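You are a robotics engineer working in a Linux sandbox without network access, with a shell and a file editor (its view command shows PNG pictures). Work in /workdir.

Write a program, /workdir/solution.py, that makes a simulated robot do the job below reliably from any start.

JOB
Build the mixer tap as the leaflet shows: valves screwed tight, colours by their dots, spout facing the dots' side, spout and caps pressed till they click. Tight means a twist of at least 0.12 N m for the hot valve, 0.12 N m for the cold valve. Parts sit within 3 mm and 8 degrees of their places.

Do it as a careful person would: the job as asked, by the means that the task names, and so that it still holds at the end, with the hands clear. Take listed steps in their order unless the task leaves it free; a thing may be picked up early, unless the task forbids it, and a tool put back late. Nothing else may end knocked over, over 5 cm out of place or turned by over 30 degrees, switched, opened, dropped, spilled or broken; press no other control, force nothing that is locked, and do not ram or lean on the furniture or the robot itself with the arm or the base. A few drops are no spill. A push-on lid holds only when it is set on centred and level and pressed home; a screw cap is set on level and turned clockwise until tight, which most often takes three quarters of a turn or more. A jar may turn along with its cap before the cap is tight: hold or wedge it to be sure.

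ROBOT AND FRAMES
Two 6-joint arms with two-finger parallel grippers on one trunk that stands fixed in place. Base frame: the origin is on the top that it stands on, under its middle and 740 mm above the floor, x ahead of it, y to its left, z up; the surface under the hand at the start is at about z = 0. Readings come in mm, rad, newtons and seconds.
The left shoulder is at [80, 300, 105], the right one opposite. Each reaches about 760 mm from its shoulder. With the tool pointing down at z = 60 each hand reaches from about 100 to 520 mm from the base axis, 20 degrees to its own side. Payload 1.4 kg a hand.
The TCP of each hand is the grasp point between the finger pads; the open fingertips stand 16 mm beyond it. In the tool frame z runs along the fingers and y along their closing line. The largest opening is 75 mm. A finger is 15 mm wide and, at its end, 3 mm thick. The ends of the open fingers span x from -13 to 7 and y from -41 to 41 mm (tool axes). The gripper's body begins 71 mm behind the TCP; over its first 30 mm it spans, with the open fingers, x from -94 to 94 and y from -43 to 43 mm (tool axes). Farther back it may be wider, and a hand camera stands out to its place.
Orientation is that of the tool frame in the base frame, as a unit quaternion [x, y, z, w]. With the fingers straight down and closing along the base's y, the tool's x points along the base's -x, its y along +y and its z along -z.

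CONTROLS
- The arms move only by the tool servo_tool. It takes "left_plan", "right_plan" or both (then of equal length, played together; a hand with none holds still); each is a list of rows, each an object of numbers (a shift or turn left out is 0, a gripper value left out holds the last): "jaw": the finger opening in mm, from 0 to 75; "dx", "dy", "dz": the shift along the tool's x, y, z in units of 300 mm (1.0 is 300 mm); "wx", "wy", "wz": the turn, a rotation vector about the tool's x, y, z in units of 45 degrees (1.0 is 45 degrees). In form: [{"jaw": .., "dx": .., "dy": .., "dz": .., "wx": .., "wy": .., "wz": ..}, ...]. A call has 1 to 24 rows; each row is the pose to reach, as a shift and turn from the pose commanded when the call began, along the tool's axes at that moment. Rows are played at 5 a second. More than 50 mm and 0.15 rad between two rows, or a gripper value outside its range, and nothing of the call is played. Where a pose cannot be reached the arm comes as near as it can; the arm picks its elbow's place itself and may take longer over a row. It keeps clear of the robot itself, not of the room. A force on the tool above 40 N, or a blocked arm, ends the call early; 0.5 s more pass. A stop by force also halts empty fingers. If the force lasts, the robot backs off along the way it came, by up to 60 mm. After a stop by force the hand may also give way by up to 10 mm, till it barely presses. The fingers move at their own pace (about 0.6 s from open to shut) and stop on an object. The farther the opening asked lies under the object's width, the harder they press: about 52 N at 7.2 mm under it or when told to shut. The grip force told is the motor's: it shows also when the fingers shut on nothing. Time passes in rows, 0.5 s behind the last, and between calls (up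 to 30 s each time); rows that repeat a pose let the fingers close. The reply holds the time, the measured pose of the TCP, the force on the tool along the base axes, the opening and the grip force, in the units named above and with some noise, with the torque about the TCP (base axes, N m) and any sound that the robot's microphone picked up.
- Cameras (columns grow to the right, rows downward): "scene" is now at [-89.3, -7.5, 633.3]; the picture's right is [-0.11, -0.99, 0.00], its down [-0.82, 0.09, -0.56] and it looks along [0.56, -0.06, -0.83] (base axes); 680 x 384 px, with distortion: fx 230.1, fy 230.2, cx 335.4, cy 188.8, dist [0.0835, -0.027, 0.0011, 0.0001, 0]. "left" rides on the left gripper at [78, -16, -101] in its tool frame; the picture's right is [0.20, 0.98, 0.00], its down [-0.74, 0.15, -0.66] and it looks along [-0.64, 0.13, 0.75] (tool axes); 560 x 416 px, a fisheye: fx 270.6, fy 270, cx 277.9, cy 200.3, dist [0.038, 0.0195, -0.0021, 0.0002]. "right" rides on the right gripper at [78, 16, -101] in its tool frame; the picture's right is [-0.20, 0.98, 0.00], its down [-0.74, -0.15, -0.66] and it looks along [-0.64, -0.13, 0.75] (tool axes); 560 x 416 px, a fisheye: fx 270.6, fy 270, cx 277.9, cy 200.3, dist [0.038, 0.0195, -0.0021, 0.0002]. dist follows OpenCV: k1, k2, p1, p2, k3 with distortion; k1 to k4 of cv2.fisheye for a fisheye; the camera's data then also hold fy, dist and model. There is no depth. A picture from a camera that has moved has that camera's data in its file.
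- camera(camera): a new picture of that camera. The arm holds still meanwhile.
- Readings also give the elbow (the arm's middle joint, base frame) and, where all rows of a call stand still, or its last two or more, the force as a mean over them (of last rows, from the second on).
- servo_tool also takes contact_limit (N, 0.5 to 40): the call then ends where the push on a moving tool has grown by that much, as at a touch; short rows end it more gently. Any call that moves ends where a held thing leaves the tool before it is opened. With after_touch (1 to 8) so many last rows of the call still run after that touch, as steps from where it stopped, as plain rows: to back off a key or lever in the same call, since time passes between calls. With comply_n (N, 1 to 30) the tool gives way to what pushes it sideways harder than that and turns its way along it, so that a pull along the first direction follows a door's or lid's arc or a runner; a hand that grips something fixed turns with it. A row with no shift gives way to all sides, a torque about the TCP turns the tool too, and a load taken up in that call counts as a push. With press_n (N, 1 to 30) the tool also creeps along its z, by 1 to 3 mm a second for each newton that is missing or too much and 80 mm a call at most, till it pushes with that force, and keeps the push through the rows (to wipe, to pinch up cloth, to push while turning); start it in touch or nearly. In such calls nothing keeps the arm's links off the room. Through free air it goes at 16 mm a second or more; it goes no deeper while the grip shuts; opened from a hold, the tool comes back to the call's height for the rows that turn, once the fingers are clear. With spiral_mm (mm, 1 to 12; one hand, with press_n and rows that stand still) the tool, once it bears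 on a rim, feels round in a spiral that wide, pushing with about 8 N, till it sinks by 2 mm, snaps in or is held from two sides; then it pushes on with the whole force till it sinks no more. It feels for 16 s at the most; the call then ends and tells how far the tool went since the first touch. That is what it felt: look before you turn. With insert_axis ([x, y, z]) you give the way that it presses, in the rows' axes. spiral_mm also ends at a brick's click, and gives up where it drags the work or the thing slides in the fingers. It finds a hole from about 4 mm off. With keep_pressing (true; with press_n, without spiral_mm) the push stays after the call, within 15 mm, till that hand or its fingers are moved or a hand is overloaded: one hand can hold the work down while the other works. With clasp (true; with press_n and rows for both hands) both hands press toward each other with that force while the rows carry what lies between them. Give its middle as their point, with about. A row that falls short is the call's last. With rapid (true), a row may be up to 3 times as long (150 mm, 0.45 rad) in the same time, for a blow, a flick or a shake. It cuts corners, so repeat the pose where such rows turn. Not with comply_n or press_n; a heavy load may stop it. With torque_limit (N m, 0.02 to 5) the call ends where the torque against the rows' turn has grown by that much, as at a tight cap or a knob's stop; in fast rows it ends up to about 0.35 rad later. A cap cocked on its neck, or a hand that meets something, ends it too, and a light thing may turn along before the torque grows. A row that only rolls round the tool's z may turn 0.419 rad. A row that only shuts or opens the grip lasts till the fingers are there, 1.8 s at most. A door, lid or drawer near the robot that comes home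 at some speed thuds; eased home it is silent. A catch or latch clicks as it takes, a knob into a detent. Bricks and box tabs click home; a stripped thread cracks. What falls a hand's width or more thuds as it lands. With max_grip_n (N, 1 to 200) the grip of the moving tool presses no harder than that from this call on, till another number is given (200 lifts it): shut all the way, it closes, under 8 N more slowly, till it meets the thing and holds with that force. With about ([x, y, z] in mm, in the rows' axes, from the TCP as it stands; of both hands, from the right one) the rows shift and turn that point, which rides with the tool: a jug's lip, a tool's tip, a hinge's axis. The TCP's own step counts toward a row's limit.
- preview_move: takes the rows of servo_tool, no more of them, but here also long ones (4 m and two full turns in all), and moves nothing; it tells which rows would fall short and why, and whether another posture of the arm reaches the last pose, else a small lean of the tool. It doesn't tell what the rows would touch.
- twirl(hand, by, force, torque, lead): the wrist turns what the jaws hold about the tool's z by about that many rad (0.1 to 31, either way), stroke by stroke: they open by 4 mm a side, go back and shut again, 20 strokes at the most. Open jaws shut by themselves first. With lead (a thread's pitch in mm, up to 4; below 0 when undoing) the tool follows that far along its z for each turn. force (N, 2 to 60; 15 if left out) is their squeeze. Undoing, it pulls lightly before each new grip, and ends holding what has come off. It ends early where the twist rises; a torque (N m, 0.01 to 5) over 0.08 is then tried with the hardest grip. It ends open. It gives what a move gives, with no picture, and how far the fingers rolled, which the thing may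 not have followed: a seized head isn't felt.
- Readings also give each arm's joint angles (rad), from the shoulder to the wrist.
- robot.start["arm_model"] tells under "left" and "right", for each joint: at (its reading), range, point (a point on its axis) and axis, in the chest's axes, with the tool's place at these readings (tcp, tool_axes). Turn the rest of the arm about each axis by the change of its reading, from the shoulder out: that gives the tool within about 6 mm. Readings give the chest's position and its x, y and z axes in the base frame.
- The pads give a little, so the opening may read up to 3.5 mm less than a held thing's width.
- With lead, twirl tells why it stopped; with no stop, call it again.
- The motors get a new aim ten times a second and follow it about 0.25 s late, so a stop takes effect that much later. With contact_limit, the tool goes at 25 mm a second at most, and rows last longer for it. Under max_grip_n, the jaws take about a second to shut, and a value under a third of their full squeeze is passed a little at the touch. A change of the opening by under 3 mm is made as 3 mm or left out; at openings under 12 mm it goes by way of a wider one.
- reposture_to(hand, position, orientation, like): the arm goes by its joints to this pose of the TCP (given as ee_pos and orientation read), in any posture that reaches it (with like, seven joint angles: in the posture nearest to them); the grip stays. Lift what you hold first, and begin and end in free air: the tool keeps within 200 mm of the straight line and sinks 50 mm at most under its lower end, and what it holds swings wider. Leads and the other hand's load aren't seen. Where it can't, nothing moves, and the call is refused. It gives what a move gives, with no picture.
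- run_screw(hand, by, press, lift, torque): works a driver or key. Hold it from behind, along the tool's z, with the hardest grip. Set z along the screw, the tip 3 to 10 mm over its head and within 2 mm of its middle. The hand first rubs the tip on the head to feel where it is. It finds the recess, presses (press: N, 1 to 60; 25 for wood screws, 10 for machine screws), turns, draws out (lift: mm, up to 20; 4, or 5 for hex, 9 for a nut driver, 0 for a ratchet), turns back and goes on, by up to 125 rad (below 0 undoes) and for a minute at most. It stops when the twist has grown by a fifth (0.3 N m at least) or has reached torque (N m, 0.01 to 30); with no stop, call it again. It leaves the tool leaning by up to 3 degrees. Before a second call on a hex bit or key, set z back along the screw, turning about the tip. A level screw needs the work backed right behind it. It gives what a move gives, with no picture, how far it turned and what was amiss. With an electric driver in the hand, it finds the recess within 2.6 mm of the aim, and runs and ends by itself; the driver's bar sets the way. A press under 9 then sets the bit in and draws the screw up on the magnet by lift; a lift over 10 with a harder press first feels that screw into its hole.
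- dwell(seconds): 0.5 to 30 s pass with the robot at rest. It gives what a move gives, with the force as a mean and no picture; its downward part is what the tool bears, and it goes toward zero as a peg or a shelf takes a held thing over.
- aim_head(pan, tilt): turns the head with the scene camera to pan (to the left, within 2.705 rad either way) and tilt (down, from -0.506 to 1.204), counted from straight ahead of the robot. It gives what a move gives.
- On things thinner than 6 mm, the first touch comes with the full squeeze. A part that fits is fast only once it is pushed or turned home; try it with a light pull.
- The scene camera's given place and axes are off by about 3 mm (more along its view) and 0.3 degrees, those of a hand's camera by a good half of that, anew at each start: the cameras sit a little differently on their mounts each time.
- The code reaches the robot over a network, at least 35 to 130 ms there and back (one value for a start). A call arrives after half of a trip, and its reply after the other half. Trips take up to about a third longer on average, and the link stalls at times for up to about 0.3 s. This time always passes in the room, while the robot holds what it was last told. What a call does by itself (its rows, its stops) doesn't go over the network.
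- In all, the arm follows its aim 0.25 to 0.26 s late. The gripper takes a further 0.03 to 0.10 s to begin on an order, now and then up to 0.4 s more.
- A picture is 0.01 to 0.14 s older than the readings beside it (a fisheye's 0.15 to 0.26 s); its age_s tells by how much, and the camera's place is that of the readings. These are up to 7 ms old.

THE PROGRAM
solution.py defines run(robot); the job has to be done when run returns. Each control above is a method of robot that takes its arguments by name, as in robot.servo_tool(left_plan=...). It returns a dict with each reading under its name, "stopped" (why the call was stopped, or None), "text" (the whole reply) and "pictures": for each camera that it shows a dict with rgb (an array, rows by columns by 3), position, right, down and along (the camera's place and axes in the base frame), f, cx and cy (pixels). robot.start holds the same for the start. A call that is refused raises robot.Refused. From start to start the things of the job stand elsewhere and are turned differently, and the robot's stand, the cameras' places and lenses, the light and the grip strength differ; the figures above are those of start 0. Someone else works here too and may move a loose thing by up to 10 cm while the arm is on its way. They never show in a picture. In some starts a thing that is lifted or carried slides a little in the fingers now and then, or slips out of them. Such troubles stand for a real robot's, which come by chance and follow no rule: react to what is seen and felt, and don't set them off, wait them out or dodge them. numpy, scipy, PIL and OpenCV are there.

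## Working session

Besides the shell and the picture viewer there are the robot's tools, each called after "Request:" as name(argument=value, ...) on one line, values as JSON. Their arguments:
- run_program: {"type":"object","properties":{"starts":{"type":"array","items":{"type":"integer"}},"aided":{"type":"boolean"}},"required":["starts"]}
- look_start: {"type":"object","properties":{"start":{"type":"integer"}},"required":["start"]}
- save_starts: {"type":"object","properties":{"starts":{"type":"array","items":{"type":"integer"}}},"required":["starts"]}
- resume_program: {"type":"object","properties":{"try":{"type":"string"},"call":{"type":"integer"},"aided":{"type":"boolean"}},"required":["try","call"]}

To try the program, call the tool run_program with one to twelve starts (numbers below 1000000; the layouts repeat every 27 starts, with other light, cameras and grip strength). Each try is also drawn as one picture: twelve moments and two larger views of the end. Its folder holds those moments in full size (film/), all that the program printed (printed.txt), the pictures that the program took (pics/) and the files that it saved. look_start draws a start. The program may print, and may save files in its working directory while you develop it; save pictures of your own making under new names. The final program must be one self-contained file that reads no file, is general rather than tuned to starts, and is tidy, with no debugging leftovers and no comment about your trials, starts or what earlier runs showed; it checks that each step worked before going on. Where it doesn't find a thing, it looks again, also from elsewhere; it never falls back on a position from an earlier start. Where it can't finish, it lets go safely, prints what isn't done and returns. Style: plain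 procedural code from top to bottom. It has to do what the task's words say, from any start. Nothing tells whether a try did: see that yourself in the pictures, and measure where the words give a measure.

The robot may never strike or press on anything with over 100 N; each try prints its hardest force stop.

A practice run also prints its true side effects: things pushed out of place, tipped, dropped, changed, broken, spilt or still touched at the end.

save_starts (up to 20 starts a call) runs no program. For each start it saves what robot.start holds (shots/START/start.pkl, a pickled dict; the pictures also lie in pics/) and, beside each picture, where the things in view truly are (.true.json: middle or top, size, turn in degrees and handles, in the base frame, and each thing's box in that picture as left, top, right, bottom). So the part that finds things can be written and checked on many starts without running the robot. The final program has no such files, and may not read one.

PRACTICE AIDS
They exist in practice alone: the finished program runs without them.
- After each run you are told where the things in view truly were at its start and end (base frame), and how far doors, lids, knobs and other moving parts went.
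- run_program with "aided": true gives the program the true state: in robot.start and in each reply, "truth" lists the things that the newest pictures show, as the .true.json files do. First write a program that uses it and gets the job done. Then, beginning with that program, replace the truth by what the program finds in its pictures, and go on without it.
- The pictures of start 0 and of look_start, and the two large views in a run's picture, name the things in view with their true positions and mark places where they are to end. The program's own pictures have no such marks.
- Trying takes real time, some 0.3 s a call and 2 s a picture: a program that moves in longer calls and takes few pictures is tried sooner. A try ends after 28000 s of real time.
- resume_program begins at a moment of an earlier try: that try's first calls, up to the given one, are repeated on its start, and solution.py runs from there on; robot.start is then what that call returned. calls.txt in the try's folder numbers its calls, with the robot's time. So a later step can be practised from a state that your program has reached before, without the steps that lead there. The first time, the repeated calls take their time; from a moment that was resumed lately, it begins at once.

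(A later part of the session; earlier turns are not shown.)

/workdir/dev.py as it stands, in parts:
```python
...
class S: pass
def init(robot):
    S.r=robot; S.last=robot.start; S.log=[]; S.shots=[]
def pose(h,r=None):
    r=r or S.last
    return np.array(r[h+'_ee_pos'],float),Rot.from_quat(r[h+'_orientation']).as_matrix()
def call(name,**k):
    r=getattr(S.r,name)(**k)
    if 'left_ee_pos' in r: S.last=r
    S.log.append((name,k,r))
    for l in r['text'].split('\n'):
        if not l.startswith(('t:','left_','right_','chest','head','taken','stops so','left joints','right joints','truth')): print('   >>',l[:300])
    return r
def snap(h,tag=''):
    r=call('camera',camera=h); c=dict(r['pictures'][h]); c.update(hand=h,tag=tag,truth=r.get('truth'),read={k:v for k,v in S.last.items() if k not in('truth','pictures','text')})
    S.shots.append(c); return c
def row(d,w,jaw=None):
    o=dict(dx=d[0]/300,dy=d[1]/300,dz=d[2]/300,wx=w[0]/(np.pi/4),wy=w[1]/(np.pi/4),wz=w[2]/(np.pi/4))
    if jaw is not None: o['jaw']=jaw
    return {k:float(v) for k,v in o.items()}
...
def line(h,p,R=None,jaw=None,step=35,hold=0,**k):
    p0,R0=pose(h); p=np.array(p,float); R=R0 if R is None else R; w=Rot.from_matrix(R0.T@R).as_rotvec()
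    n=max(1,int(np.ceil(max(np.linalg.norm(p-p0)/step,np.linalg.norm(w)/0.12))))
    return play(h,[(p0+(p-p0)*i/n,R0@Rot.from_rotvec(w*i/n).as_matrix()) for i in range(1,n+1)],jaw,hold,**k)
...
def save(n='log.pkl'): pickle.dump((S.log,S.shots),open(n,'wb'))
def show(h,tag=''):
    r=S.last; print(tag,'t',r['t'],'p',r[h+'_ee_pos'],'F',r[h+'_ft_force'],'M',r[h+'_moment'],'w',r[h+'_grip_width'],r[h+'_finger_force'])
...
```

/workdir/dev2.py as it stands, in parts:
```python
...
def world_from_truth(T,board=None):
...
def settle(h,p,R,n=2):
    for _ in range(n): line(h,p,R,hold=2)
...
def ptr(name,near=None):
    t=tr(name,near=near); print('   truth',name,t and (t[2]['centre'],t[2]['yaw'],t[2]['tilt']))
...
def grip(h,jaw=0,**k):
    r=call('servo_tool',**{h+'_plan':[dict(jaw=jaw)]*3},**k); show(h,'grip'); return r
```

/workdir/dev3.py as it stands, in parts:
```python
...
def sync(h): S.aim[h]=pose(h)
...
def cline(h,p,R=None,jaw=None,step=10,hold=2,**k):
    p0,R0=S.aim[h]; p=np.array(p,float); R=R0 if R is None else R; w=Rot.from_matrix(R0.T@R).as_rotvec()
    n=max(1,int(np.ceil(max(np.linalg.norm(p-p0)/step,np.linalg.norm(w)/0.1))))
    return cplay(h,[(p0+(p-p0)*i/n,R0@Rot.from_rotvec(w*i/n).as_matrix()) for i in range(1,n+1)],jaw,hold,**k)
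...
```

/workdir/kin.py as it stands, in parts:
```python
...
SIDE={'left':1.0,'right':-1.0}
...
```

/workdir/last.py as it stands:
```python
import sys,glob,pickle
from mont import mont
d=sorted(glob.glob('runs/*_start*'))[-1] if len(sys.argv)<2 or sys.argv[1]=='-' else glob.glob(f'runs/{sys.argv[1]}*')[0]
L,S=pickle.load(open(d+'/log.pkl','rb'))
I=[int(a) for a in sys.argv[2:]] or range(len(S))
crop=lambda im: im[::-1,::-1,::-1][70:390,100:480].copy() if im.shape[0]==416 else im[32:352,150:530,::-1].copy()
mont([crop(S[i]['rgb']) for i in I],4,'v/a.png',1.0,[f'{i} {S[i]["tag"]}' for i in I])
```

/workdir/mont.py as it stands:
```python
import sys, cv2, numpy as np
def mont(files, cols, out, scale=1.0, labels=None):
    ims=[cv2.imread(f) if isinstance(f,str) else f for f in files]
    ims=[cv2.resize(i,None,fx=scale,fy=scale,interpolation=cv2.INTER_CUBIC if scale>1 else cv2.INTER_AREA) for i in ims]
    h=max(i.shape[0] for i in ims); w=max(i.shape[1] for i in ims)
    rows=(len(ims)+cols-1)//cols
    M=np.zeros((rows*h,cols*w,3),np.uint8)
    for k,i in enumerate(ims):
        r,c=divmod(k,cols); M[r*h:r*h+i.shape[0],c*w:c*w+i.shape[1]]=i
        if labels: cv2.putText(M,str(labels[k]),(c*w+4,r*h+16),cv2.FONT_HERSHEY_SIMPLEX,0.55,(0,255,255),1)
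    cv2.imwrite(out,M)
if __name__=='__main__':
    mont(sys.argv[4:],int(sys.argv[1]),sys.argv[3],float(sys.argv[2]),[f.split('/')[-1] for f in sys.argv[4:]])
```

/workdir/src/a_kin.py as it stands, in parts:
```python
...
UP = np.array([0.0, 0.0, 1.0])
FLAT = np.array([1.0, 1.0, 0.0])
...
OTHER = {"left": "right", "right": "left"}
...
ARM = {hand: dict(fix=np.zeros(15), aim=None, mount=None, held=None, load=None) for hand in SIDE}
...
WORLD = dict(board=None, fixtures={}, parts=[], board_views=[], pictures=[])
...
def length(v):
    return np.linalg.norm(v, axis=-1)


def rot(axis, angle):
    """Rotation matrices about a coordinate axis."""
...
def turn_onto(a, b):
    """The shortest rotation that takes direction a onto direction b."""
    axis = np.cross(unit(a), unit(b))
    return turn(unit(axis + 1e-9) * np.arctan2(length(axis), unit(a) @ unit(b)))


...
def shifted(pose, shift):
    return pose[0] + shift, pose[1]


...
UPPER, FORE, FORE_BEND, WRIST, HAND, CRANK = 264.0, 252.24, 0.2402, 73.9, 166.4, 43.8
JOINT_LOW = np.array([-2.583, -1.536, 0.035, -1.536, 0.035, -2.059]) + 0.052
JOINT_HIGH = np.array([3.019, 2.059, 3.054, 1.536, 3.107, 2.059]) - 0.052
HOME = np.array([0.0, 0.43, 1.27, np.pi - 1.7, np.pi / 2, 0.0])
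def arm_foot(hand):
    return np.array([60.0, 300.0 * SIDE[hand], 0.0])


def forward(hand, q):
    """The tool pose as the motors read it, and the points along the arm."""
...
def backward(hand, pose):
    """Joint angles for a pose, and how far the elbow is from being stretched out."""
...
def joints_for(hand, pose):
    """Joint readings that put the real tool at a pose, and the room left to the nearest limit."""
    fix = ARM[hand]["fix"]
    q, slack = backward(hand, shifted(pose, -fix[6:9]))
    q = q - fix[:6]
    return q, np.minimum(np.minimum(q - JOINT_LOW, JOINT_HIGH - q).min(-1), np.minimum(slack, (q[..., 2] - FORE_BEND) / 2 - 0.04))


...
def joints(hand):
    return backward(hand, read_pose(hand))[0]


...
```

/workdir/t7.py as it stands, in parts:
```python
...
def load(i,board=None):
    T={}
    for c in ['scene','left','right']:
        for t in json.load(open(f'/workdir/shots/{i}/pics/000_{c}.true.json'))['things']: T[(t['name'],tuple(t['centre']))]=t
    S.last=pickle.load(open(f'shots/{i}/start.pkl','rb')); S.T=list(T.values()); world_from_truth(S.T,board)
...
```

View /workdir/shots/22/pics/000_scene.png

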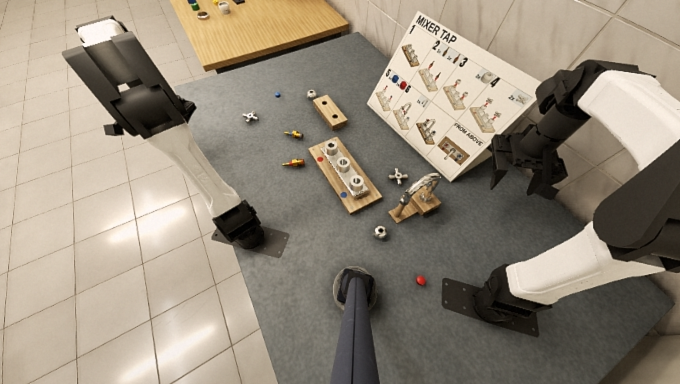

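```bash
cd /workdir && tail -12 runs/012_start22/calls.txt | cut -c1-200; tail -30 runs/012_start22/printed.txt | cut -c1-200; for f in e3.py e4.py e5.py; do echo "== $f"; cat $f; done
```

```text
189 286.4 s camera
190 287.6 s servo_tool
191 288.7 s servo_tool
192 289.9 s servo_tool
193 291.1 s servo_tool
194 292.0 s servo_tool
195 293.2 s servo_tool
196 294.4 s servo_tool
197 295.6 s servo_tool
198 298.2 s servo_tool
199 299.6 s servo_tool
200 299.7 s camera
   truth index cap ([378.0, 166.0, 115.0], 177.0, 2)
2 t 284.0 p [377.4, 173.5, 127.2] F [1.9, -0.5, 6.1] M [0.05, 0.06, 0.03] w 17.8 28.3
   truth index cap ([379.0, 166.0, 112.0], 178.0, 2)
-3 t 285.1 p [376.8, 172.7, 125.9] F [-3.5, 1.4, 13.2] M [0.0, -0.04, -0.05] w 17.8 28.4
   truth index cap ([379.0, 166.0, 112.0], 178.0, 1)
-6 t 286.3 p [376.7, 172.5, 125.0] F [-2.3, 3.6, 19.5] M [-0.04, 0.05, 0.0] w 17.8 28.4
   truth index cap ([379.0, 166.0, 112.0], 178.0, 1)
   truth index cap ([379.0, 166.0, 112.0], 178.0, 1)
-10 t 287.6 p [375.9, 172.7, 123.5] F [-1.8, 5.1, 24.1] M [-0.05, 0.13, 0.03] w 17.8 28.4
   truth index cap ([379.0, 166.0, 112.0], 178.0, 1)
-14 t 288.7 p [375.3, 172.9, 119.9] F [-2.3, 4.8, 24.8] M [-0.02, 0.17, -0.02] w 17.8 28.1
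   truth index cap ([379.0, 166.0, 112.0], 178.0, 1)
-18 t 289.9 p [374.9, 172.8, 118.5] F [-2.8, 7.6, 29.4] M [-0.06, 0.1, -0.04] w 17.8 28.6
   truth index cap ([379.0, 166.0, 112.0], 178.0, 1)
-22 t 291.1 p [374.5, 172.5, 117.1] F [-3.0, 8.6, 35.4] M [0.01, 0.26, 0.0] w 18.2 29.3
   truth index cap ([378.0, 166.0, 112.0], 178.0, 1)
   >> stopped in row 2 (left hand): the force on the tool passed its limit at 45 N (the readings are from after the stop); the commanded pose is now the measured one
-26 t 292.0 p [376.0, 172.3, 124.2] F [-2.7, 4.5, 15.4] M [0.09, 0.12, 0.01] w 18.2 30.1
   truth index cap ([379.0, 166.0, 112.0], 178.0, 1)
   >> stopped in row 4 (left hand): the force on the tool passed its limit at 55 N (the readings are from after the stop); the commanded pose is now the measured one
-30 t 293.2 p [375.2, 172.7, 124.6] F [-3.3, 5.3, 16.2] M [0.09, 0.07, 0.07] w 18.2 29.7
   truth index cap ([378.0, 166.0, 112.0], 179.0, 1)
   >> stopped in row 4 (left hand): the force on the tool passed its limit at 59 N (the readings are from after the stop); the commanded pose is now the measured one
-34 t 294.4 p [374.6, 173.1, 125.1] F [-4.0, 3.9, 15.6] M [0.14, 0.1, 0.03] w 18.2 30.2
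   truth index cap ([378.0, 166.0, 113.0], 179.0, 0)
   >> stopped in row 3 (left hand): the force on the tool passed its limit at 54 N (the readings are from after the stop); the commanded pose is now the measured one
-38 t 295.6 p [374.1, 173.8, 125.2] F [-3.4, 5.3, 14.5] M [0.12, 0.2, 0.04] w 18.2 29.8
   truth index cap ([378.0, 166.0, 113.0], -180.0, 1)
grip t 298.2 p [374.8, 174.7, 127.4] F [-0.1, 0.5, -1.0] M [-0.04, 0.01, 0.02] w 45.1 0.2
   truth index cap ([378.0, 166.0, 112.0], -180.0, 1)
== e3.py
def best_R(h,p,jaw,skip=(),pitches=(0,),yaws=range(-180,180,10),load=None,lift=25):
    out=[]
    for pt in pitches:
        for y in yaws:
            R=ori(y,pt); q,room=ik(h,np.array([p,p+[0,0,lift]]),np.array([R,R]))
            if room.min()>.03: out.append((min(clearance(h,q,jaw,obst(h,skip),load).min(),8)-abs(q[0,5])*3,y,pt))
    print(max(out)); return ori(*max(out)[1:])
def run(robot):
    init(robot); h='left'; N='hot valve'
    S.last=call('dwell',seconds=.5); R0=pose(h)[1]
    grip(h,0,max_grip_n=50)
    for k in range(30):
        r=call('servo_tool',left_plan=[row([0,0,0],[0,0,np.radians(2 if k<14 else 4)])]*5,about=[-3,0,0])
        print(k,'turned',np.degrees(Rot.from_matrix(R0.T@pose(h)[1]).as_rotvec())[2].round(1),r['left_moment'],r['left_grip_width'],r['left_finger_force'],tr(N) and tr(N)[2]['yaw'])
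    print(r['text'])
    save()
== e4.py
def put(h,N,key,c,gz,jaw,zb,up,yaws=range(-180,180,15),dyaws=range(-180,180,15),pitches=(0,10,20,30,40),press=0):
    dst=np.array([378,166,zb]); (p,R),(P,R1)=plan_upright(h,c,gz,jaw,dst,[key,'hot valve'],yaws=yaws,dyaws=dyaws,up=up,pitches=pitches)
    go(h,p+[0,0,45],R,jaw=jaw); settle(h,p+[0,0,30],R,1); snap(h,'pre'); t=tr(N,near=c); ptr(N,c)
    sync(h); cline(h,p); show(h,'down'); grip(h,0,max_grip_n=30); snap(h,'grip'); cline(h,p+[0,0,40]); snap(h,'held'); ptr(N,c); show(h)
    del S.W[key]
    go(h,P+[0,0,up+8],R1,load=np.array([[0,0,5,22]])); settle(h,P+[0,0,up+4],R1); snap(h,'above'); ptr(N,dst); show(h)
    t=tr(N,near=dst); P=P+(dst-t[0])*[1,1,0]; settle(h,P+[0,0,up+2],R1); sync(h); snap(h,'above2'); ptr(N,dst)
    for z in list(np.arange(up-4,-1,-4))+[-3,-6]:
        cline(h,P+[0,0,z]); show(h,z); ptr(N,dst)
    snap(h,'down'); ptr(N,dst)
    for z in range(press):
        cline(h,P+[0,0,-10-4*z]); show(h,-10-4*z); ptr(N,dst)
    grip(h,jaw); cline(h,P+[0,0,up+10]); snap(h,'off'); ptr(N,dst)
def run(robot):
    init(robot); h='left'; N='hot valve'
    S.last=call('dwell',seconds=.5)
    T=pickle.load(open('/workdir/T22.pkl','rb')); world_from_truth(T)
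    S.W[N]=[rod([378,166,60],[378,166,112],8)]
    grip(h,45); sync(h); cline(h,pose(h)[0]+[0,0,40])
    put(h,'valve cover','valve cover0',np.array([639,321,13.]),10,60,61,52)
    print('CALL',len(S.log))
    put(h,'cross handle','cross handle1',np.array([468,494,9.]),8,50,88,25,yaws=range(-137,180,90),dyaws=range(-180,180,90),press=3)
    print('CALL',len(S.log))
    put(h,'index cap','index cap7',np.array([611,450,6.]),6,45,105,10,press=8)
    save()
== e5.py
def run(robot):
    init(robot); h='left'; N='index cap'
    S.last=call('dwell',seconds=.5)
    T=pickle.load(open('/workdir/T22.pkl','rb')); world_from_truth(T)
    S.W['hot valve']=[rod([378,166,60],[378,166,112],8)]
    c=np.array([69,-149,6.]); key='index cap5'; jaw=45; up=10
    dst=np.array([378,166,105]); (p,R),(P,R1)=plan_upright(h,c,8,jaw,dst,[key,'hot valve'],up=up,pitches=(40,))
    go(h,p+[0,0,45],R,jaw=jaw); settle(h,p+[0,0,30],R,1); snap(h,'pre'); t=tr(N,near=c); ptr(N,c)
    sync(h); cline(h,p+[0,0,4]); show(h,'down'); grip(h,0,max_grip_n=50); snap(h,'grip'); cline(h,p+[0,0,40]); snap(h,'held'); ptr(N,c); show(h)
    del S.W[key]
    go(h,P+[0,0,up+12],R1,load=np.array([[0,0,5,22]])); settle(h,P+[0,0,up+8],R1); snap(h,'above'); ptr(N,dst); show(h)
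    t=tr(N,near=dst); assert t[0][2]>50; P=P+(dst-t[0])*[1,1,0]; settle(h,P+[0,0,up+4],R1); sync(h); snap(h,'above2'); ptr(N,dst)
    print('CALL',len(S.log))
    for z in range(12,-40,-2):
        r=cline(h,P+[0,0,z]); show(h,z); ptr(N,dst)
        if r['stopped'] or 'click' in r['text']: break
    snap(h,'down')
    save()
```

```bash
cd /workdir && cat > e8.py <<'EOF'
def run(robot):
    init(robot); h='left'; N='index cap'
    S.last=call('dwell',seconds=.5)
    T=pickle.load(open('/workdir/T22.pkl','rb')); world_from_truth(T)
    p,R=pose(h); print(p,Rot.from_matrix(R).as_euler('zyx',degrees=True),R[:,2])
    line(h,p+[0,0,5],hold=1); grip(h,0,max_grip_n=200); snap(h,'above'); dst=np.array([378,166,112.]); ptr(N,dst)
    tip=np.array([376,173.,118.5]); p=tip-R@[-3,0,16]
    lo=min([-10,4],key=lambda x:(R@[x,0,16])[2]); p=np.array([377.,173.5,121])-R@[lo,0,16]
    settle(h,p+[0,0,12],R); snap(h,'above2'); sync(h)
    for z in range(8,-40,-3):
        r=cline(h,p+[0,0,z]); show(h,z); ptr(N,dst)
        if r['stopped'] or 'click' in r['text']: break
    snap(h,'down'); ptr(N,dst)
    save()
EOF
cat kin.py cam.py dev.py plan0.py dev2.py dev3.py e8.py > solution.py
```

```text
(no output)
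```

Request:
resume_program(try="012_start22", call=200, aided=true)

```text
start 22: the program ran to its end; ended at 319 s after 20 calls; force stops 1, the hardest at 45 N; side effects: mixer cold cap is still touched; picture: runs/021_start22/film.png
truly, at the start (base frame, mm): valve cover middle [639.0, 321.0, 13.0], turned 62.0 degrees; cross handle middle [468.0, 494.0, 9.0], turned -2.0 degrees; valve cover middle [160.0, -34.0, 13.0], turned 105.0 degrees; cross handle middle [354.0, -54.0, 9.0], turned -161.0 degrees; hot valve middle [315.0, 275.0, 11.0], turned 111.0 degrees; index cap middle [69.0, -149.0, 6.0], turned 7.0 degrees; cold valve middle [431.0, 318.0, 11.0], turned 84.0 degrees; index cap middle [611.0, 450.0, 6.0], turned -106.0 degrees; spout middle [260.0, -104.0, 88.0], turned -135.0 degrees; tap leaflet middle [593.0, -114.0, 133.0], turned -131.0 degrees
truly, at the end (base frame, mm): valve cover middle [378.0, 166.0, 75.0], turned -16.0 degrees; cross handle middle [378.0, 166.0, 97.0], turned -37.0 degrees; valve cover middle [160.0, -34.0, 13.0], turned 105.0 degrees; cross handle middle [354.0, -54.0, 9.0], turned -161.0 degrees; index cap middle [69.0, -149.0, 6.0], turned 7.0 degrees; cold valve middle [431.0, 318.0, 11.0], turned 84.0 degrees; index cap middle [378.0, 166.0, 112.0], turned 176.0 degrees; spout middle [260.0, -104.0, 88.0], turned -135.0 degrees; tap leaflet middle [593.0, -114.0, 133.0], turned -131.0 degrees
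[376.1 172.6 136.1] [-90.37   3.61 144.35] [ 0.06 -0.58 -0.81]
grip t 302.1 p [376.4, 173.2, 141.2] F [0.9, 0.4, 1.4] M [-0.04, 0.0, 0.01] w 0.0 42.2
   truth index cap ([379.0, 166.0, 112.0], 177.0, 1)
8 t 305.8 p [375.1, 179.8, 144.0] F [1.6, -0.7, 0.9] M [0.03, 0.02, 0.0] w 0.0 42.1
   truth index cap ([379.0, 166.0, 112.0], 177.0, 1)
5 t 307.0 p [375.0, 179.4, 141.7] F [1.6, -0.4, 1.0] M [0.03, 0.02, -0.01] w 0.0 42.6
   truth index cap ([379.0, 166.0, 112.0], 177.0, 1)
2 t 308.2 p [374.8, 179.5, 138.0] F [1.0, -0.7, 0.1] M [0.03, 0.0, -0.01] w 0.0 42.4
   truth index cap ([379.0, 166.0, 112.0], 177.0, 1)
-1 t 309.3 p [374.6, 179.8, 136.6] F [2.8, 0.6, 5.9] M [0.08, 0.08, 0.01] w 0.0 42.2
   truth index cap ([379.0, 166.0, 112.0], 177.0, 1)
-4 t 310.5 p [374.3, 178.9, 136.4] F [0.5, 1.6, 8.4] M [0.04, 0.09, 0.01] w 0.0 42.6
   truth index cap ([379.0, 166.0, 112.0], 177.0, 1)
-7 t 311.7 p [374.4, 178.6, 135.6] F [-1.3, 2.0, 12.6] M [0.1, 0.12, 0.03] w 0.0 42.0
   truth index cap ([379.0, 166.0, 112.0], 177.0, 1)
-10 t 312.9 p [374.2, 178.4, 134.8] F [-4.6, 4.3, 19.9] M [0.05, 0.05, 0.02] w 0.0 42.5
   truth index cap ([379.0, 166.0, 112.0], 177.0, 1)
-13 t 314.0 p [374.1, 178.5, 133.2] F [-3.1, 7.6, 22.6] M [0.05, 0.11, 0.02] w 0.0 42.5
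   truth index cap ([379.0, 166.0, 112.0], 177.0, 1)
-16 t 315.2 p [373.7, 178.1, 130.9] F [-1.8, 9.5, 23.4] M [0.01, 0.16, 0.02] w 0.0 42.8
   truth index cap ([379.0, 166.0, 112.0], 177.0, 1)
-19 t 316.4 p [372.6, 178.5, 129.2] F [-4.0, 7.6, 27.8] M [0.06, 0.14, -0.01] w 0.0 42.5
   truth index cap ([379.0, 166.0, 112.0], 177.0, 1)
-22 t 317.6 p [372.4, 178.3, 128.3] F [-3.9, 10.2, 33.1] M [0.04, 0.18, 0.03] w 0.0 42.3
   truth index cap ([379.0, 166.0, 112.0], 177.0, 1)
   >> stopped in row 2 (left hand): the force on the tool passed its limit at 45 N (the readings are from after the stop); the commanded pose is now the measured one
-25 t 318.5 p [368.5, 178.5, 135.2] F [-3.8, 4.3, 16.7] M [0.08, 0.06, 0.11] w 9.8 0.0
   truth index cap ([379.0, 166.0, 112.0], 176.0, 1)
   truth index cap ([378.0, 166.0, 112.0], 177.0, 0)
```

```bash
cd /workdir && python3 last.py 021 && python3 - <<'EOF'
import pickle
L,S=pickle.load(open('/workdir/runs/021_start22/log.pkl','rb'))
print(L[-2][2]['text'][:1500])
print([t for t in L[-1][2]['truth'] if t['name']=='index cap'])
EOF
```

```text
t: 318.5
left_ee_pos: [368.5, 178.5, 135.2]
left_orientation: [0.653, 0.682, -0.21, 0.253]
left_ft_force: [-3.8, 4.3, 16.7]
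left_moment: [0.08, 0.06, 0.11]
left_grip_width: 9.8
left_finger_force: 0.0
left_joint angles: [0.178, 0.052, 0.0, 1.775, 1.091, 0.934, -1.274]
left_elbow: [93.1, 294.0, 369.1]
right_ee_pos: [230.6, -298.9, 388.8]
right_orientation: [-0.001, 0.784, 0.002, 0.62]
right_ft_force: [-0.6, -0.5, -0.2]
right_moment: [-0.01, 0.02, 0.01]
right_grip_width: 74.9
right_finger_force: 0.0
right_joint angles: [0.021, -0.888, 0.0, 1.677, 1.012, 1.587, 0.007]
right_elbow: [-124.9, -303.8, 271.8]
left joints allow a turn about the tool's z of: [0.698, -3.491]
chest position: [-0.1, -0.0, 105.0]
chest axes: [[1.0, 0.0, 0.0002], [0.0, 1.0, 0.0001], [-0.0002, -0.0001, 1.0]]
head pan, tilt: [0.274, 1.035]
stops so far: 5, the hardest at 62 N
stopped in row 2 (left hand): the force on the tool passed its limit at 45 N (the readings are from after the stop); the commanded pose is now the measured one
[{'name': 'index cap', 'centre': [69.0, -149.0, 6.0], 'size': [19.0, 19.0, 12.0], 'yaw': 7.0, 'tilt': 0, 'foot_top_z': [0.0, 13.0]}, {'name': 'index cap', 'centre': [378.0, 166.0, 112.0], 'size': [19.0, 19.0, 12.0], 'yaw': 177.0, 'tilt': 0, 'foot_top_z': [106.0, 118.0]}]
```

View /workdir/v/a.png

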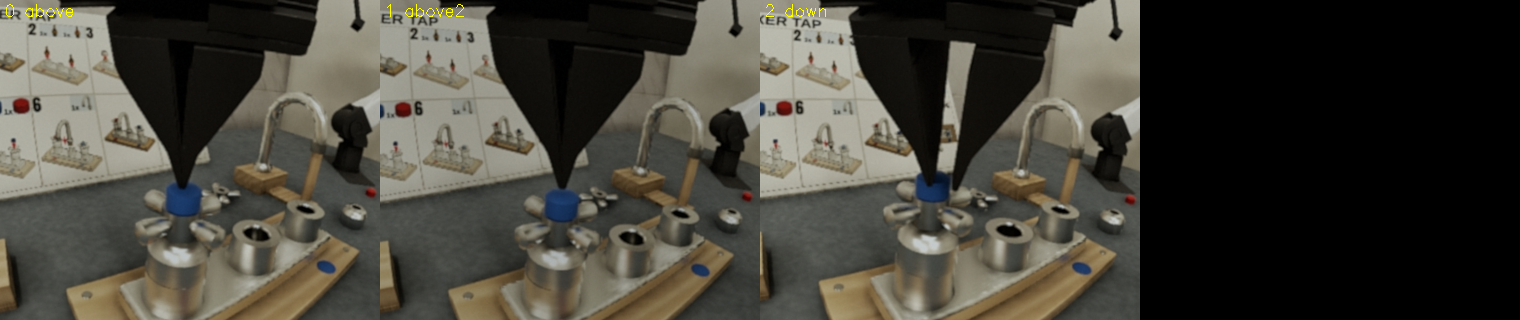

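```bash
cd /workdir
python3 - <<'EOF'
import json,numpy as np
for i in range(27):
    T={}
    for c in ['scene','left','right']:
        for t in json.load(open(f'/workdir/shots/{i}/pics/000_{c}.true.json'))['things']: T[(t['name'],tuple(t['centre']))]=t
    T=list(T.values()); sp=[t for t in T if t['name']=='spout'][0]; a=np.radians(sp['yaw']); B=np.array([[np.cos(a),-np.sin(a)],[np.sin(a),np.cos(a)]])
    b=np.array(sp['centre'][:2])-B@[200,105]
    s=' '.join(f"{t['name'].split()[-1][:3] if 'valve' not in t['name'] or 'cover' in t['name'] else t['name'][:3]}({int(x)},{int(y)})" for t in sorted(T,key=lambda t:t['name']) if t['name']!='spout' for x,y in [B.T@(np.array(t['centre'][:2])-b)])
    print(i,len(T),sp['yaw'],b.round(),'L',(B.T@([60,300]-b)).round(),'R',(B.T@([60,-300]-b)).round(),s if i<27 and i%3==0 else '')
EOF
```

```text
0 10 -135.0 [362. 147.] L [ 105. -322.] R [530. 102.] col(-264,18) han(-372,208) han(171,-124) hot(-179,34) cap(359,56) cap(-280,-91) lea(-64,222) cov(-26,-158) cov(-131,-130)
1 10 -135.0 [256. 112.] L [   6. -272.] R [430. 152.] 
2 10 -135.0 [327. 183.] L [ 106. -272.] R [530. 152.] 
3 10 -135.0 [256. 183.] L [  56. -222.] R [480. 203.] col(-336,97) han(-105,-196) han(12,108) hot(-197,-98) cap(424,81) cap(-427,41) lea(-90,296) cov(-241,-228) cov(225,-20)
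4 10 180.0 [360.  -2.] L [ 300. -302.] R [300. 298.] 
5 10 -135.0 [362. 147.] L [ 105. -322.] R [530. 102.] 
6 10 -135.0 [362. 147.] L [ 105. -322.] R [530. 102.] col(-246,268) han(-76,-130) han(21,-171) hot(-140,125) cap(180,-73) cap(-253,-133) lea(38,328) cov(-198,-57) cov(313,51)
7 10 -135.0 [327. 112.] L [  56. -322.] R [480. 102.] 
8 10 -45.0 [ 383. -239.] L [-610.  152.] R [-185. -272.] 
9 10 -135.0 [291. 147.] L [  55. -272.] R [479. 152.] col(-311,167) han(-116,104) han(413,-91) hot(-210,88) cap(252,-47) cap(-305,-71) lea(-63,332) cov(34,121) cov(279,10)
10 10 -135.0 [256. 112.] L [   6. -272.] R [430. 152.] 
11 9 -135.0 [327. 183.] L [ 106. -272.] R [530. 152.] 
12 10 -45.0 [ 383. -239.] L [-610.  152.] R [-185. -272.] col(-128,154) han(-55,-134) han(333,-48) hot(-157,72) cap(436,-199) cap(-370,156) lea(-87,319) cov(23,-156) cov(317,95)
13 10 -135.0 [327. 112.] L [  56. -322.] R [480. 102.] 
14 10 -135.0 [327. 112.] L [  56. -322.] R [480. 102.] 
15 10 -135.0 [327. 112.] L [  56. -322.] R [480. 102.] col(-263,136) han(-450,-92) han(59,-166) hot(-148,126) cap(285,-61) cap(-277,-96) lea(31,311) cov(23,-86) cov(58,131)
16 10 0.0 [440.   2.] L [-380.  298.] R [-380. -302.] 
17 10 -135.0 [327. 112.] L [  56. -322.] R [480. 102.] 
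18 10 -135.0 [327. 112.] L [  56. -322.] R [480. 102.] col(-297,154) han(9,-155) han(185,-68) hot(-125,172) cap(397,-23) cap(-415,123) lea(-65,314) cov(-389,-149) cov(245,249)
19 10 -90.0 [252. 260.] L [ -40. -192.] R [ 560. -192.] 
20 10 -135.0 [362. 147.] L [ 105. -322.] R [530. 102.] 
21 10 -135.0 [291.  77.] L [   6. -321.] R [430. 103.] col(-264,182) han(-30,-109) han(75,-187) hot(-165,126) cap(377,-92) cap(-412,-33) lea(40,331) cov(-360,32) cov(49,126)
22 10 -135.0 [327. 112.] L [  56. -322.] R [480. 102.] 
23 10 -90.0 [252. 310.] L [  10. -192.] R [ 610. -192.] 
24 10 -135.0 [256. 253.] L [ 105. -172.] R [530. 252.] col(-217,-79) han(-203,-205) han(26,131) hot(-201,34) cap(346,-109) cap(-270,-5) lea(43,311) cov(-45,-136) cov(322,138)
25 10 -135.0 [327. 112.] L [  56. -322.] R [480. 102.] 
26 10 -135.0 [291. 147.] L [  55. -272.] R [479. 152.] 
```

```bash
cd /workdir && cat > e9.py <<'EOF'
def run(robot):
    init(robot)
    for h in SIDE:
        p,R=pose(h)
        rows=[row([0,0,-20*i],[0,0,0]) for i in range(1,6)]
        r=robot.servo_tool(**{h+'_plan':rows+[rows[-1]]*2}); print(h,r[h+'_joint angles'],r[h+'_ee_pos'],[l[:160] for l in r['text'].split('\n') if 'reach' in l or 'short' in l])
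EOF
cat kin.py cam.py dev.py plan0.py dev2.py dev3.py e9.py > solution.py; python3 t12.py 2>&1 | grep -A3 ' bt ' | cut -c1-150
```

```text
22 bt 25 119 rms [1.08 1.99 2.15 0.44 0.29 0.23] med [0.82 0.33 0.51 0.13 0.17 0.13]
  board [-0.01  0.    0.  ]
  dq deg [ 0.2 -0.1  0.1  3.6  1.8 -2.7] cam [-0.   0.   0.  -0.9 -0.8  0.1] g  s  bt [16.4 -7.3 -1.1 -0.4  1.8  1.8]
  dq deg [ 0.9  0.1  1.1  1.   3.  -2. ] cam [ 0.   0.  -0.   3.4 -0.8 -0.1] g  s  bt [ 8.3  2.4 -0.   1.8  2.4 -4.8]
22 bg 25 120 rms [1.01 2.03 2.24 0.42 0.29 0.22] med [0.7  0.39 0.44 0.17 0.17 0.14]
22 bk 25 121 rms [0.93 2.03 2.13 0.44 0.31 0.22] med [0.62 0.43 0.57 0.13 0.13 0.14]
22 bd 25 118 rms [1.11 1.93 2.16 0.41 0.29 0.19] med [0.71 0.37 0.46 0.1  0.19 0.17]
--
8 bt 26 104 rms [1.03 1.84 1.14 0.27 0.25 0.19] med [0.63 0.66 0.42 0.21 0.16 0.16]
  board [ 0.01 -0.   -0.  ]
  dq deg [ 0.2  1.  -1.7 -2.4  2.1 -5. ] cam [ 0.   0.  -0.  -1.1  1.6  0.1] g  s  bt [-19.1   3.   -0.5   3.6   0.5  -3.5]
  dq deg [-0.5  0.2 -1.3 -3.  -2.2 -3.5] cam [-0.   0.  -0.  -0.7 -1.9 -0.2] g  s  bt [-17.9   0.6  -4.4  -1.4   1.6  -1.8]
8 bg 26 94 rms [1.02 1.43 1.   0.25 0.25 0.18] med [0.42 0.44 0.68 0.14 0.14 0.13]
8 bk 26 107 rms [1.13 1.83 1.13 0.27 0.25 0.17] med [0.59 0.6  0.43 0.21 0.12 0.12]
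8 bd 26 100 rms [0.95 1.66 1.14 0.29 0.25 0.15] med [0.65 0.46 0.47 0.22 0.14 0.06]
--
12 bt 28 116 rms [1.04 2.23 1.52 0.28 0.22 0.17] med [0.43 0.44 0.61 0.14 0.11 0.14]
  board [ 0. -0.  0.]
  dq deg [-0.7  0.7 -0.3  2.1 -0.6 -4.3] cam [ 0.  -0.  -0.  -0.1  2.   0.2] g  s  bt [ 4.1  5.3  1.4  2.  -1.1 -1.3]
  dq deg [ 0.5 -0.1 -0.3 -3.4  1.8 -0.6] cam [-0.  -0.  -0.  -0.8 -1.3 -0. ] g  s  bt [-14.4   3.4  -1.1  -0.1  -0.3  -3.8]
12 bg 28 101 rms [0.92 1.64 1.34 0.22 0.21 0.18] med [0.5  0.32 0.43 0.13 0.09 0.16]
12 bk 28 117 rms [1.06 2.21 1.52 0.27 0.21 0.17] med [0.48 0.42 0.58 0.13 0.07 0.14]
12 bd 28 111 rms [0.97 2.05 1.59 0.25 0.21 0.17] med [0.55 0.33 0.54 0.14 0.09 0.14]
--
25 bt 40 128 rms [0.9  0.66 1.06 0.31 0.29 0.2 ] med [0.43 0.35 0.63 0.21 0.19 0.13]
  board [-0.  0.  0.]
  dq deg [ 0.4 -0.1 -0.1  1.8  2.1  3.7] cam [ 0.   0.  -0.  -1.8 -2.2 -0.1] g  s  bt [ 8.4 -2.2 -5.   3.3  0.7 -4.3]
  dq deg [-0.3  0.4  0.7 -0.3 -0.5 -4. ] cam [ 0.   0.  -0.1  2.2  2.3 -0.1] g  s  bt [ 1.5 -0.3  1.4  3.5  0.9 -6.2]
25 bg 40 123 rms [0.85 0.68 1.04 0.25 0.23 0.21] med [0.42 0.33 0.58 0.18 0.18 0.16]
25 bk 40 128 rms [0.79 0.68 1.12 0.28 0.25 0.21] med [0.41 0.3  0.65 0.23 0.15 0.15]
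25 bd 40 125 rms [0.85 0.65 1.01 0.28 0.26 0.19] med [0.53 0.33 0.55 0.18 0.14 0.11]
```

Request:
run_program(starts=[8,12], aided=true)

```text
start 8: the program ran to its end; ended at 2 s after 2 calls; force stops 0; side effects: none; picture: runs/022_start8/film.png
truly, at the start (base frame, mm): valve cover middle [191.0, -62.0, 13.0], turned 42.0 degrees; cross handle middle [114.0, -18.0, 9.0], turned -150.0 degrees; valve cover middle [745.0, -275.0, 13.0], turned 113.0 degrees; cross handle middle [336.0, -363.0, 9.0], turned -33.0 degrees; hot valve middle [354.0, -89.0, 11.0], turned 66.0 degrees; index cap middle [534.0, -511.0, 6.0], turned 28.0 degrees; cold valve middle [297.0, -28.0, 42.0], turned 100.0 degrees; index cap middle [139.0, -81.0, 6.0], turned 37.0 degrees; spout middle [599.0, -306.0, 88.0], turned -45.0 degrees; tap leaflet middle [593.0, -11.0, 133.0], turned -45.0 degrees
truly, at the end (base frame, mm): valve cover middle [191.0, -62.0, 13.0], turned 42.0 degrees; cross handle middle [114.0, -18.0, 9.0], turned -150.0 degrees; valve cover middle [745.0, -275.0, 13.0], turned 113.0 degrees; cross handle middle [336.0, -363.0, 9.0], turned -33.0 degrees; hot valve middle [354.0, -89.0, 11.0], turned 66.0 degrees; index cap middle [534.0, -511.0, 6.0], turned 28.0 degrees; cold valve middle [297.0, -28.0, 42.0], turned 100.0 degrees; index cap middle [139.0, -81.0, 6.0], turned 37.0 degrees; spout middle [599.0, -306.0, 88.0], turned -45.0 degrees; tap leaflet middle [593.0, -11.0, 133.0], turned -45.0 degrees
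left [0.007, 0.087, 0.0, 1.527, 1.531, 1.571, 0.009] [305.5, 298.2, 176.6] ['left hand out of reach, approached as far as the arm can: row 2 (row 2: joint 4 at its end (1 is at the shoulder); short by 8.0 mm and 0.0 rad)']
right [0.002, 0.449, 0.0, 1.161, 1.536, 1.567, 0.01] [397.0, -298.5, 153.5] ['right hand out of reach, approached as far as the arm can: row 2 (row 2: joint 4 at its end (1 is at the shoulder); short by 17.0 mm and 0.0 rad)']

start 12: the program ran to its end; ended at 2 s after 2 calls; force stops 0; side effects: none; picture: runs/022_start12/film.png
truly, at the start (base frame, mm): valve cover middle [289.0, -366.0, 13.0], turned 125.0 degrees; cross handle middle [249.0, -294.0, 9.0], turned 70.0 degrees; valve cover middle [675.0, -396.0, 13.0], turned -9.0 degrees; cross handle middle [585.0, -509.0, 9.0], turned -111.0 degrees; hot valve middle [323.0, -76.0, 11.0], turned -158.0 degrees; index cap middle [551.0, -689.0, 6.0], turned 60.0 degrees; cold valve middle [402.0, -39.0, 11.0], turned -78.0 degrees; index cap middle [232.0, 134.0, 6.0], turned -170.0 degrees; spout middle [599.0, -306.0, 88.0], turned -45.0 degrees; tap leaflet middle [548.0, 49.0, 133.0], turned -39.0 degrees
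truly, at the end (base frame, mm): valve cover middle [289.0, -366.0, 13.0], turned 125.0 degrees; cross handle middle [249.0, -294.0, 9.0], turned 70.0 degrees; valve cover middle [675.0, -396.0, 13.0], turned -9.0 degrees; cross handle middle [585.0, -509.0, 9.0], turned -111.0 degrees; hot valve middle [323.0, -76.0, 11.0], turned -158.0 degrees; index cap middle [551.0, -689.0, 6.0], turned 60.0 degrees; cold valve middle [402.0, -39.0, 11.0], turned -78.0 degrees; index cap middle [232.0, 134.0, 6.0], turned -170.0 degrees; spout middle [599.0, -306.0, 88.0], turned -45.0 degrees; tap leaflet middle [548.0, 49.0, 133.0], turned -39.0 degrees
left [0.005, 0.094, 0.0, 1.513, 1.532, 1.569, 0.007] [308.6, 297.7, 178.6] ['left hand out of reach, approached as far as the arm can: row 3 (row 3: joint 4 at its end (1 is at the shoulder); short by 14.0 mm and 0.0 rad)']
right [-1.012, 0.044, 0.0, 1.559, 1.531, 1.578, -1.005] [163.8, -537.8, 180.8] ['right hand out of reach, approached as far as the arm can: row 3 (row 3: joint 4 at its end (1 is at the shoulder); short by 11.0 mm and 0.0 rad)']
```

```bash
cd /workdir
python3 - <<'EOF'
s=open('/workdir/src/a_kin.py').read()
s=s.replace("-2.059]) + 0.052","-2.059])").replace("2.059]) - 0.052","2.059])")
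s=s.replace('''    q, slack = backward(hand, shifted(pose, -fix[6:9]))
    q = q - fix[:6]
    return q, np.minimum(np.minimum(q - JOINT_LOW, JOINT_HIGH - q).min(-1), np.minimum(slack, (q[..., 2] - FORE_BEND) / 2 - 0.04))
''','''    real, slack = backward(hand, shifted(pose, -fix[6:9]))
    q = real - fix[:6]
    return q, np.minimum(joint_room(hand, q), slack)


def joint_room(hand, q):
    real = q + ARM[hand]["fix"][:6]
    room = np.minimum(np.minimum(q, real) - JOINT_LOW, JOINT_HIGH - np.maximum(q, real)).min(-1) - 0.01
    return np.minimum(room, (q[..., 2] - FORE_BEND) / 2 - 0.04)
''')
open('/workdir/src/a_kin.py','w').write(s)
EOF
cat > src/b_space.py <<'EOF'
# ------------------------------------------------------------------ shapes

# A part's frame has its origin under its foot and z along its axis. The spout's outlet lies toward -y.
# The board's frame has x from the red dot to the blue one, and the dots toward -y.
SOCKET_X = {"hot": -75.0, "cold": 75.0, None: 0.0}
SOCKET_TOP = 61.0
SEAT_Z = {"valve": 42.0, "cover": 62.0, "handle": 88.5, "cap": 105.5, "spout": 43.0}
STEM_TOP = 112.0
SPOUT_LINE = np.array([[0, 0, 35]] + [[0, 47 * np.cos(a) - 47, 105 + 47 * np.sin(a)] for a in np.linspace(0, np.pi, 7)]
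                      + [[0, -94, 75]], float)


def solid(centre, half, R=np.eye(3), radius=0.0):
    """A box, grown by a radius across its z: also an upright cylinder."""
    return np.asarray(centre, float), np.asarray(half, float), R, float(radius)


def rod(a, b, radius):
    a, b = np.asarray(a, float), np.asarray(b, float)
    return solid((a + b) / 2, [0, 0, length(b - a) / 2], turn_onto(UP, b - a), radius)


def column(low, high, radius, x=0.0, y=0.0):
    return solid([x, y, (low + high) / 2], [0, 0, (high - low) / 2], radius=radius)


def moved(solids, pose):
    return [(pose[0] + pose[1] @ c, half, pose[1] @ R, radius) for c, half, R, radius in solids]


def solid_distance(shape, P):
    centre, half, R, radius = shape
    q = np.abs((P - centre) @ R) - half
    x, y, z = q[..., 0], q[..., 1], q[..., 2]
    across = np.hypot(np.maximum(x, 0), np.maximum(y, 0)) + np.minimum(np.maximum(x, y), 0) - radius
    return np.hypot(np.maximum(across, 0), np.maximum(z, 0)) + np.minimum(np.maximum(across, z), 0)


SOLIDS = {
    "valve": [column(0, 19, 9), column(19, 34, 12), column(34, 46, 6.5), column(46, 70, 4)],
    "cover": [column(0, 18, 18.5), column(18, 26, 14)],
    "handle": [column(0, 17, 11), rod([-29, 0, 8.5], [29, 0, 8.5], 6), rod([0, -29, 8.5], [0, 29, 8.5], 6)],
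    "cap": [column(0, 12.5, 9.5)],
    "spout": [column(0, 18, 10), column(18, 35, 16)] + [rod(a, b, 10) for a, b in zip(SPOUT_LINE, SPOUT_LINE[1:])],
    "board": [solid([0, 0, 7.5], [134.5, 54.4, 7.5]), solid([0, 0, 25.5], [100, 26, 10.5])]
             + [column(30, SOCKET_TOP, 19, x) for x in SOCKET_X.values()],
    "block": [solid([0, 0, 13], [70, 27.5, 13])],
    "stand": [solid([0, 0, 13], [30, 30, 13]), solid([0, -68, 3.5], [20, 42, 3.5]), column(0, 82, 8, 0, -94)],
    "leaflet": [solid([0, -24, 130], [210, 10, 150], rot(0, -0.468)), solid([0, 25, 50], [210, 72, 50]),
                solid([0, 35, 160], [210, 42, 70])],
    "wall": [solid([0, 300, 400], [2000, 300, 600])],
}
# Balls (x, y, z, radius) that fill a part while it is carried.
BALLS = {
    "valve": np.array([[0, 0, z, r] for z, r in ((6, 9), (14, 9), (26, 12), (40, 7), (52, 5), (65, 5))], float),
    "cover": np.array([[x, y, 11, 11] for x, y in ((8, 0), (-8, 0), (0, 8), (0, -8))] + [[0, 0, 14, 13]], float),
    "handle": np.array([[x, y, 8.5, 8] for x, y in ((0, 0), (22, 0), (-22, 0), (0, 22), (0, -22))], float),
    "cap": np.array([[x, y, 6, 6] for x, y in ((4, 0), (-4, 0), (0, 4), (0, -4))], float),
    "spout": np.array([[0, 0, 9, 10], [0, 0, 26, 16], [0, 0, 55, 11], [0, 0, 80, 11], [0, -94, 85, 12]]
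                      + [[*p, 12] for p in SPOUT_LINE[1:-1]], float),
}
POST = [column(0, 35, 50), column(0, 110, 38), rod([-3, 0, 100], [-180, 0, 640], 22)]
FINGER = np.array([(x, r, z, r) for z, r, back, count in (
    (14.5, 1.5, -11, 4), (9, 2, -18, 5), (2, 2.5, -25, 5), (-6, 3.5, -33, 5), (-15, 5, -42, 4), (-26, 7, -54, 4),
    (-38, 10, -74, 4), (-52, 14, -99, 4)) for x in np.linspace(5 - r, back + r, count)])
ARM_RADII = np.array([39.0] * 5 + [37.0] * 5 + [45.0, 37.0, 37.0, 37.0])


def tool_balls(hand, jaw):
    """Balls that fill the fingers, the gripper's body and the camera, in the tool frame."""
    finger, s = FINGER + [0, jaw / 2, 0, 0], SIDE[hand]
    body = [(x, y, -72, 12) for x in (-90, -65, -37, -9) for y in (-39, -13, 13, 39)]
    body += [(-44, 0, z, 31) for z in (-100, -125, -150, -175)] + [(-86, 0, -95, 18), (85, -17 * s, -105, 18)]
    body += [(85 - d, -17 * s * (1 - d / 130), -105 - 0.15 * d, 7) for d in (22, 36, 50, 64, 78, 92)]
    return np.vstack([finger, finger * [1, -1, 1, 1], body])


def arm_balls(hand, q):
    fix = ARM[hand]["fix"]
    pose, (shoulder, elbow, wrist, knuckle, link) = forward(hand, q + fix[:6])
    knee = wrist - 245 * (link @ rot(1, -q[..., 3]))[..., 2]
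    points = [shoulder + t * (elbow - shoulder) for t in (0.2, 0.4, 0.6, 0.8, 1)]
    points += [knee + t * (wrist - knee) for t in (0, 0.2, 0.4, 0.6, 0.8, 1)]
    points += [wrist + 35 * link[..., 2], knuckle - 55 * link[..., 0], knuckle - 78 * link[..., 0]]
    share = np.linspace(0, 1, len(points))[:, None]
    return shifted(pose, fix[6:9]), np.stack(points, -2) + share * fix[6:9]


def arm_mount(hand):
    return [column(0, 150, 68, *arm_foot(hand)[:2]), solid(arm_foot(hand), [48, 118, 62])]


def arm_solids(hand, q):
    (p, R), A = arm_balls(hand, q)
    tool = [solid([-46, 0, -90], [54, 62, 106]), rod([0, 0, -115], [104, -17 * SIDE[hand], -105], 22)]
    return ([rod(A[0], A[4], 40), rod(A[5], A[10], 42), rod(A[10], A[13], 45)] + moved(tool, (p, R))
            + [solid(a, [0, 0, 40], radius=40) for a in A[[4, 5, 10, 13]]])


def table_solids(*without):
    """The fixtures and every part that is not in a hand, less the parts named."""
    things = list(WORLD["fixtures"].items())
    things += [(p["kind"], p["pose"]) for p in WORLD["parts"] if p["pose"] and not any(p is w for w in without)]
    return [s for kind, pose in things for s in moved(SOLIDS[kind], pose)]


def obstacles(hand, *without, other=None):
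    other = joints(OTHER[hand]) if other is None else other
    return table_solids(*without) + POST + arm_mount(OTHER[hand]) + arm_solids(OTHER[hand], other)


def load_balls(kind, in_hand):
    balls = BALLS[kind].copy()
    balls[:, :3] = in_hand[0] + balls[:, :3] @ in_hand[1].T
    return balls


def clearance(hand, q, jaw, solids, load=None, slack=0.01, on_table=False):
    """The least gap between the arm and all around it. slack widens the tool with distance from the TCP."""
    (p, R), arm = arm_balls(hand, np.atleast_2d(q))
    balls = tool_balls(hand, jaw)
    fingers, count = 2 * len(FINGER), len(balls)
    if load is not None:
        balls = np.vstack([balls, load])
    tool = p[:, None] + balls[:, :3] @ R.transpose(0, 2, 1)
    tool_radii = balls[:, 3] + slack * length(balls[:, :3])
    P, radii = np.concatenate([tool, arm], 1), np.r_[tool_radii, ARM_RADII]
    gap = P[..., 2] - radii
    if on_table:
        gap[:, :fingers] += 4
    low, high = P.min(1) - 70, P.max(1) + 70
    for shape in solids:
        extent = np.abs(shape[2]) @ (shape[1] + shape[3] * FLAT)
        near = np.nonzero(((low < shape[0] + extent) & (high > shape[0] - extent)).all(1))[0]
        if len(near):
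            gap[near] = np.minimum(gap[near], solid_distance(shape, P[near]) - radii)
    gaps = [gap.min(1), (solid_distance(POST[2], arm[:, 10:]) - ARM_RADII[10:] - 25).min(1)]
    gaps += [(solid_distance(shape, tool) - tool_radii).min(1) for shape in arm_mount(hand)]
    rest = np.r_[fingers + 16:len(balls), 0, fingers - 1, fingers:count - 11:3]
    gaps += [(length(tool[:, rest, None] - arm[:, None, :8]) - tool_radii[rest, None] - ARM_RADII[:8]).min((1, 2))]
    return np.min(gaps, 0)


# ------------------------------------------------------------------ paths through free air

LEVERS = np.array([600, 550, 450, 260, 200, 130.0])
RANDOM = np.random.default_rng(1)


def joint_line(a, b):
    count = int(np.ceil(np.abs((b - a) * LEVERS).sum() / 20)) + 1
    return a + np.linspace(0, 1, count + 1)[:, None] * (b - a)


def plan_path(hand, start, goal, jaw, solids, load, margin, slack):
    """Corners of a joint path that keeps the margin, or near its ends what gap the ends have. Two random trees."""
    ends = np.array([start, goal])
    end_gaps = clearance(hand, ends, jaw, solids, load, slack)

    def free(Q):
        need = np.minimum(margin, (end_gaps - 1.5 + 0.12 * length((Q[:, None] - ends) * LEVERS)).min(1))
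        return clearance(hand, Q, jaw, solids, load, slack) >= need

    def joined(a, b):
        Q = joint_line(a, b)
        return free(Q[2::5]).all() and free(Q).all() if len(Q) > 12 else free(Q).all()

    def grow(tree, toward, limit):
        i = np.argmin(length((np.array(tree[0]) - toward) * LEVERS))
        Q = joint_line(tree[0][i], toward)
        good = free(Q[:limit])
        count = len(good) if good.all() else np.argmin(good) - 1
        if count < 2:
            return False, None
        tree[0].append(Q[count - 1])
        tree[1].append(i)
        return count == len(Q), Q[count - 1]

    if joined(start, goal):
        return [start, goal]
    low, high = np.maximum(JOINT_LOW + 0.1, ends.min(0) - 0.9), np.minimum(JOINT_HIGH - 0.1, ends.max(0) + 0.9)
    low[2] = max(low[2], FORE_BEND + 0.2)
    trees = [([start], [-1]), ([goal], [-1])]
    for step in range(700):
        tree, other = trees[step % 2], trees[1 - step % 2]
        nearby = tree[0][RANDOM.integers(len(tree[0]))] + RANDOM.normal(0, 0.2, 6)
        new = grow(tree, RANDOM.uniform(low, high) if step % 3 else np.clip(nearby, low, high), 25)[1]
        if new is not None and grow(other, new, None)[0]:
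            break
    else:
        return None
    halves = []
    for nodes, parents in trees:
        i, half = len(nodes) - 1, []
        while i >= 0:
            half.append(nodes[i])
            i = parents[i]
        halves.append(half)
    path = halves[0][::-1] + halves[1][1:]
    for _ in range(30):
        if len(path) > 2:
            i, j = np.sort(RANDOM.choice(len(path) - 1, 2, replace=False))
            a, b = (path[k] + RANDOM.random() * (path[k + 1] - path[k]) for k in (i, j))
            if joined(a, b):
                path = path[:i + 1] + [a, b] + path[j + 1:]
    corners, i = [start], 0
    while i < len(path) - 1:
        i = next((j for j in range(len(path) - 1, i + 1, -1) if joined(path[i], path[j])), i + 1)
        corners.append(path[i])
    return corners


EOF
python3 - <<'EOF'
import sys; sys.path.insert(0,'/workdir')
import numpy as np
A={}; exec(open('/workdir/src/a_kin.py').read()+open('/workdir/src/b_space.py').read(),A)
B={}; exec(open('/workdir/kin.py').read()+open('/workdir/plan0.py').read(),B)
for h in('left','right'):
    q=np.array([[.3,.2,1.3,.5,1.2,.4]])
    print(np.abs(A['arm_balls'](h,q)[1]-B['arm_balls'](h,q)[2]).max(-1))
EOF
```

```text
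[[0.00000000e+00 0.00000000e+00 0.00000000e+00 0.00000000e+00
  0.00000000e+00 2.84217094e-14 2.84217094e-14 2.84217094e-14
  0.00000000e+00 5.68434189e-14 0.00000000e+00 0.00000000e+00
  0.00000000e+00 0.00000000e+00]]
[[0.00000000e+00 0.00000000e+00 0.00000000e+00 0.00000000e+00
  0.00000000e+00 2.84217094e-14 2.84217094e-14 2.84217094e-14
  0.00000000e+00 5.68434189e-14 0.00000000e+00 0.00000000e+00
  0.00000000e+00 0.00000000e+00]]
```

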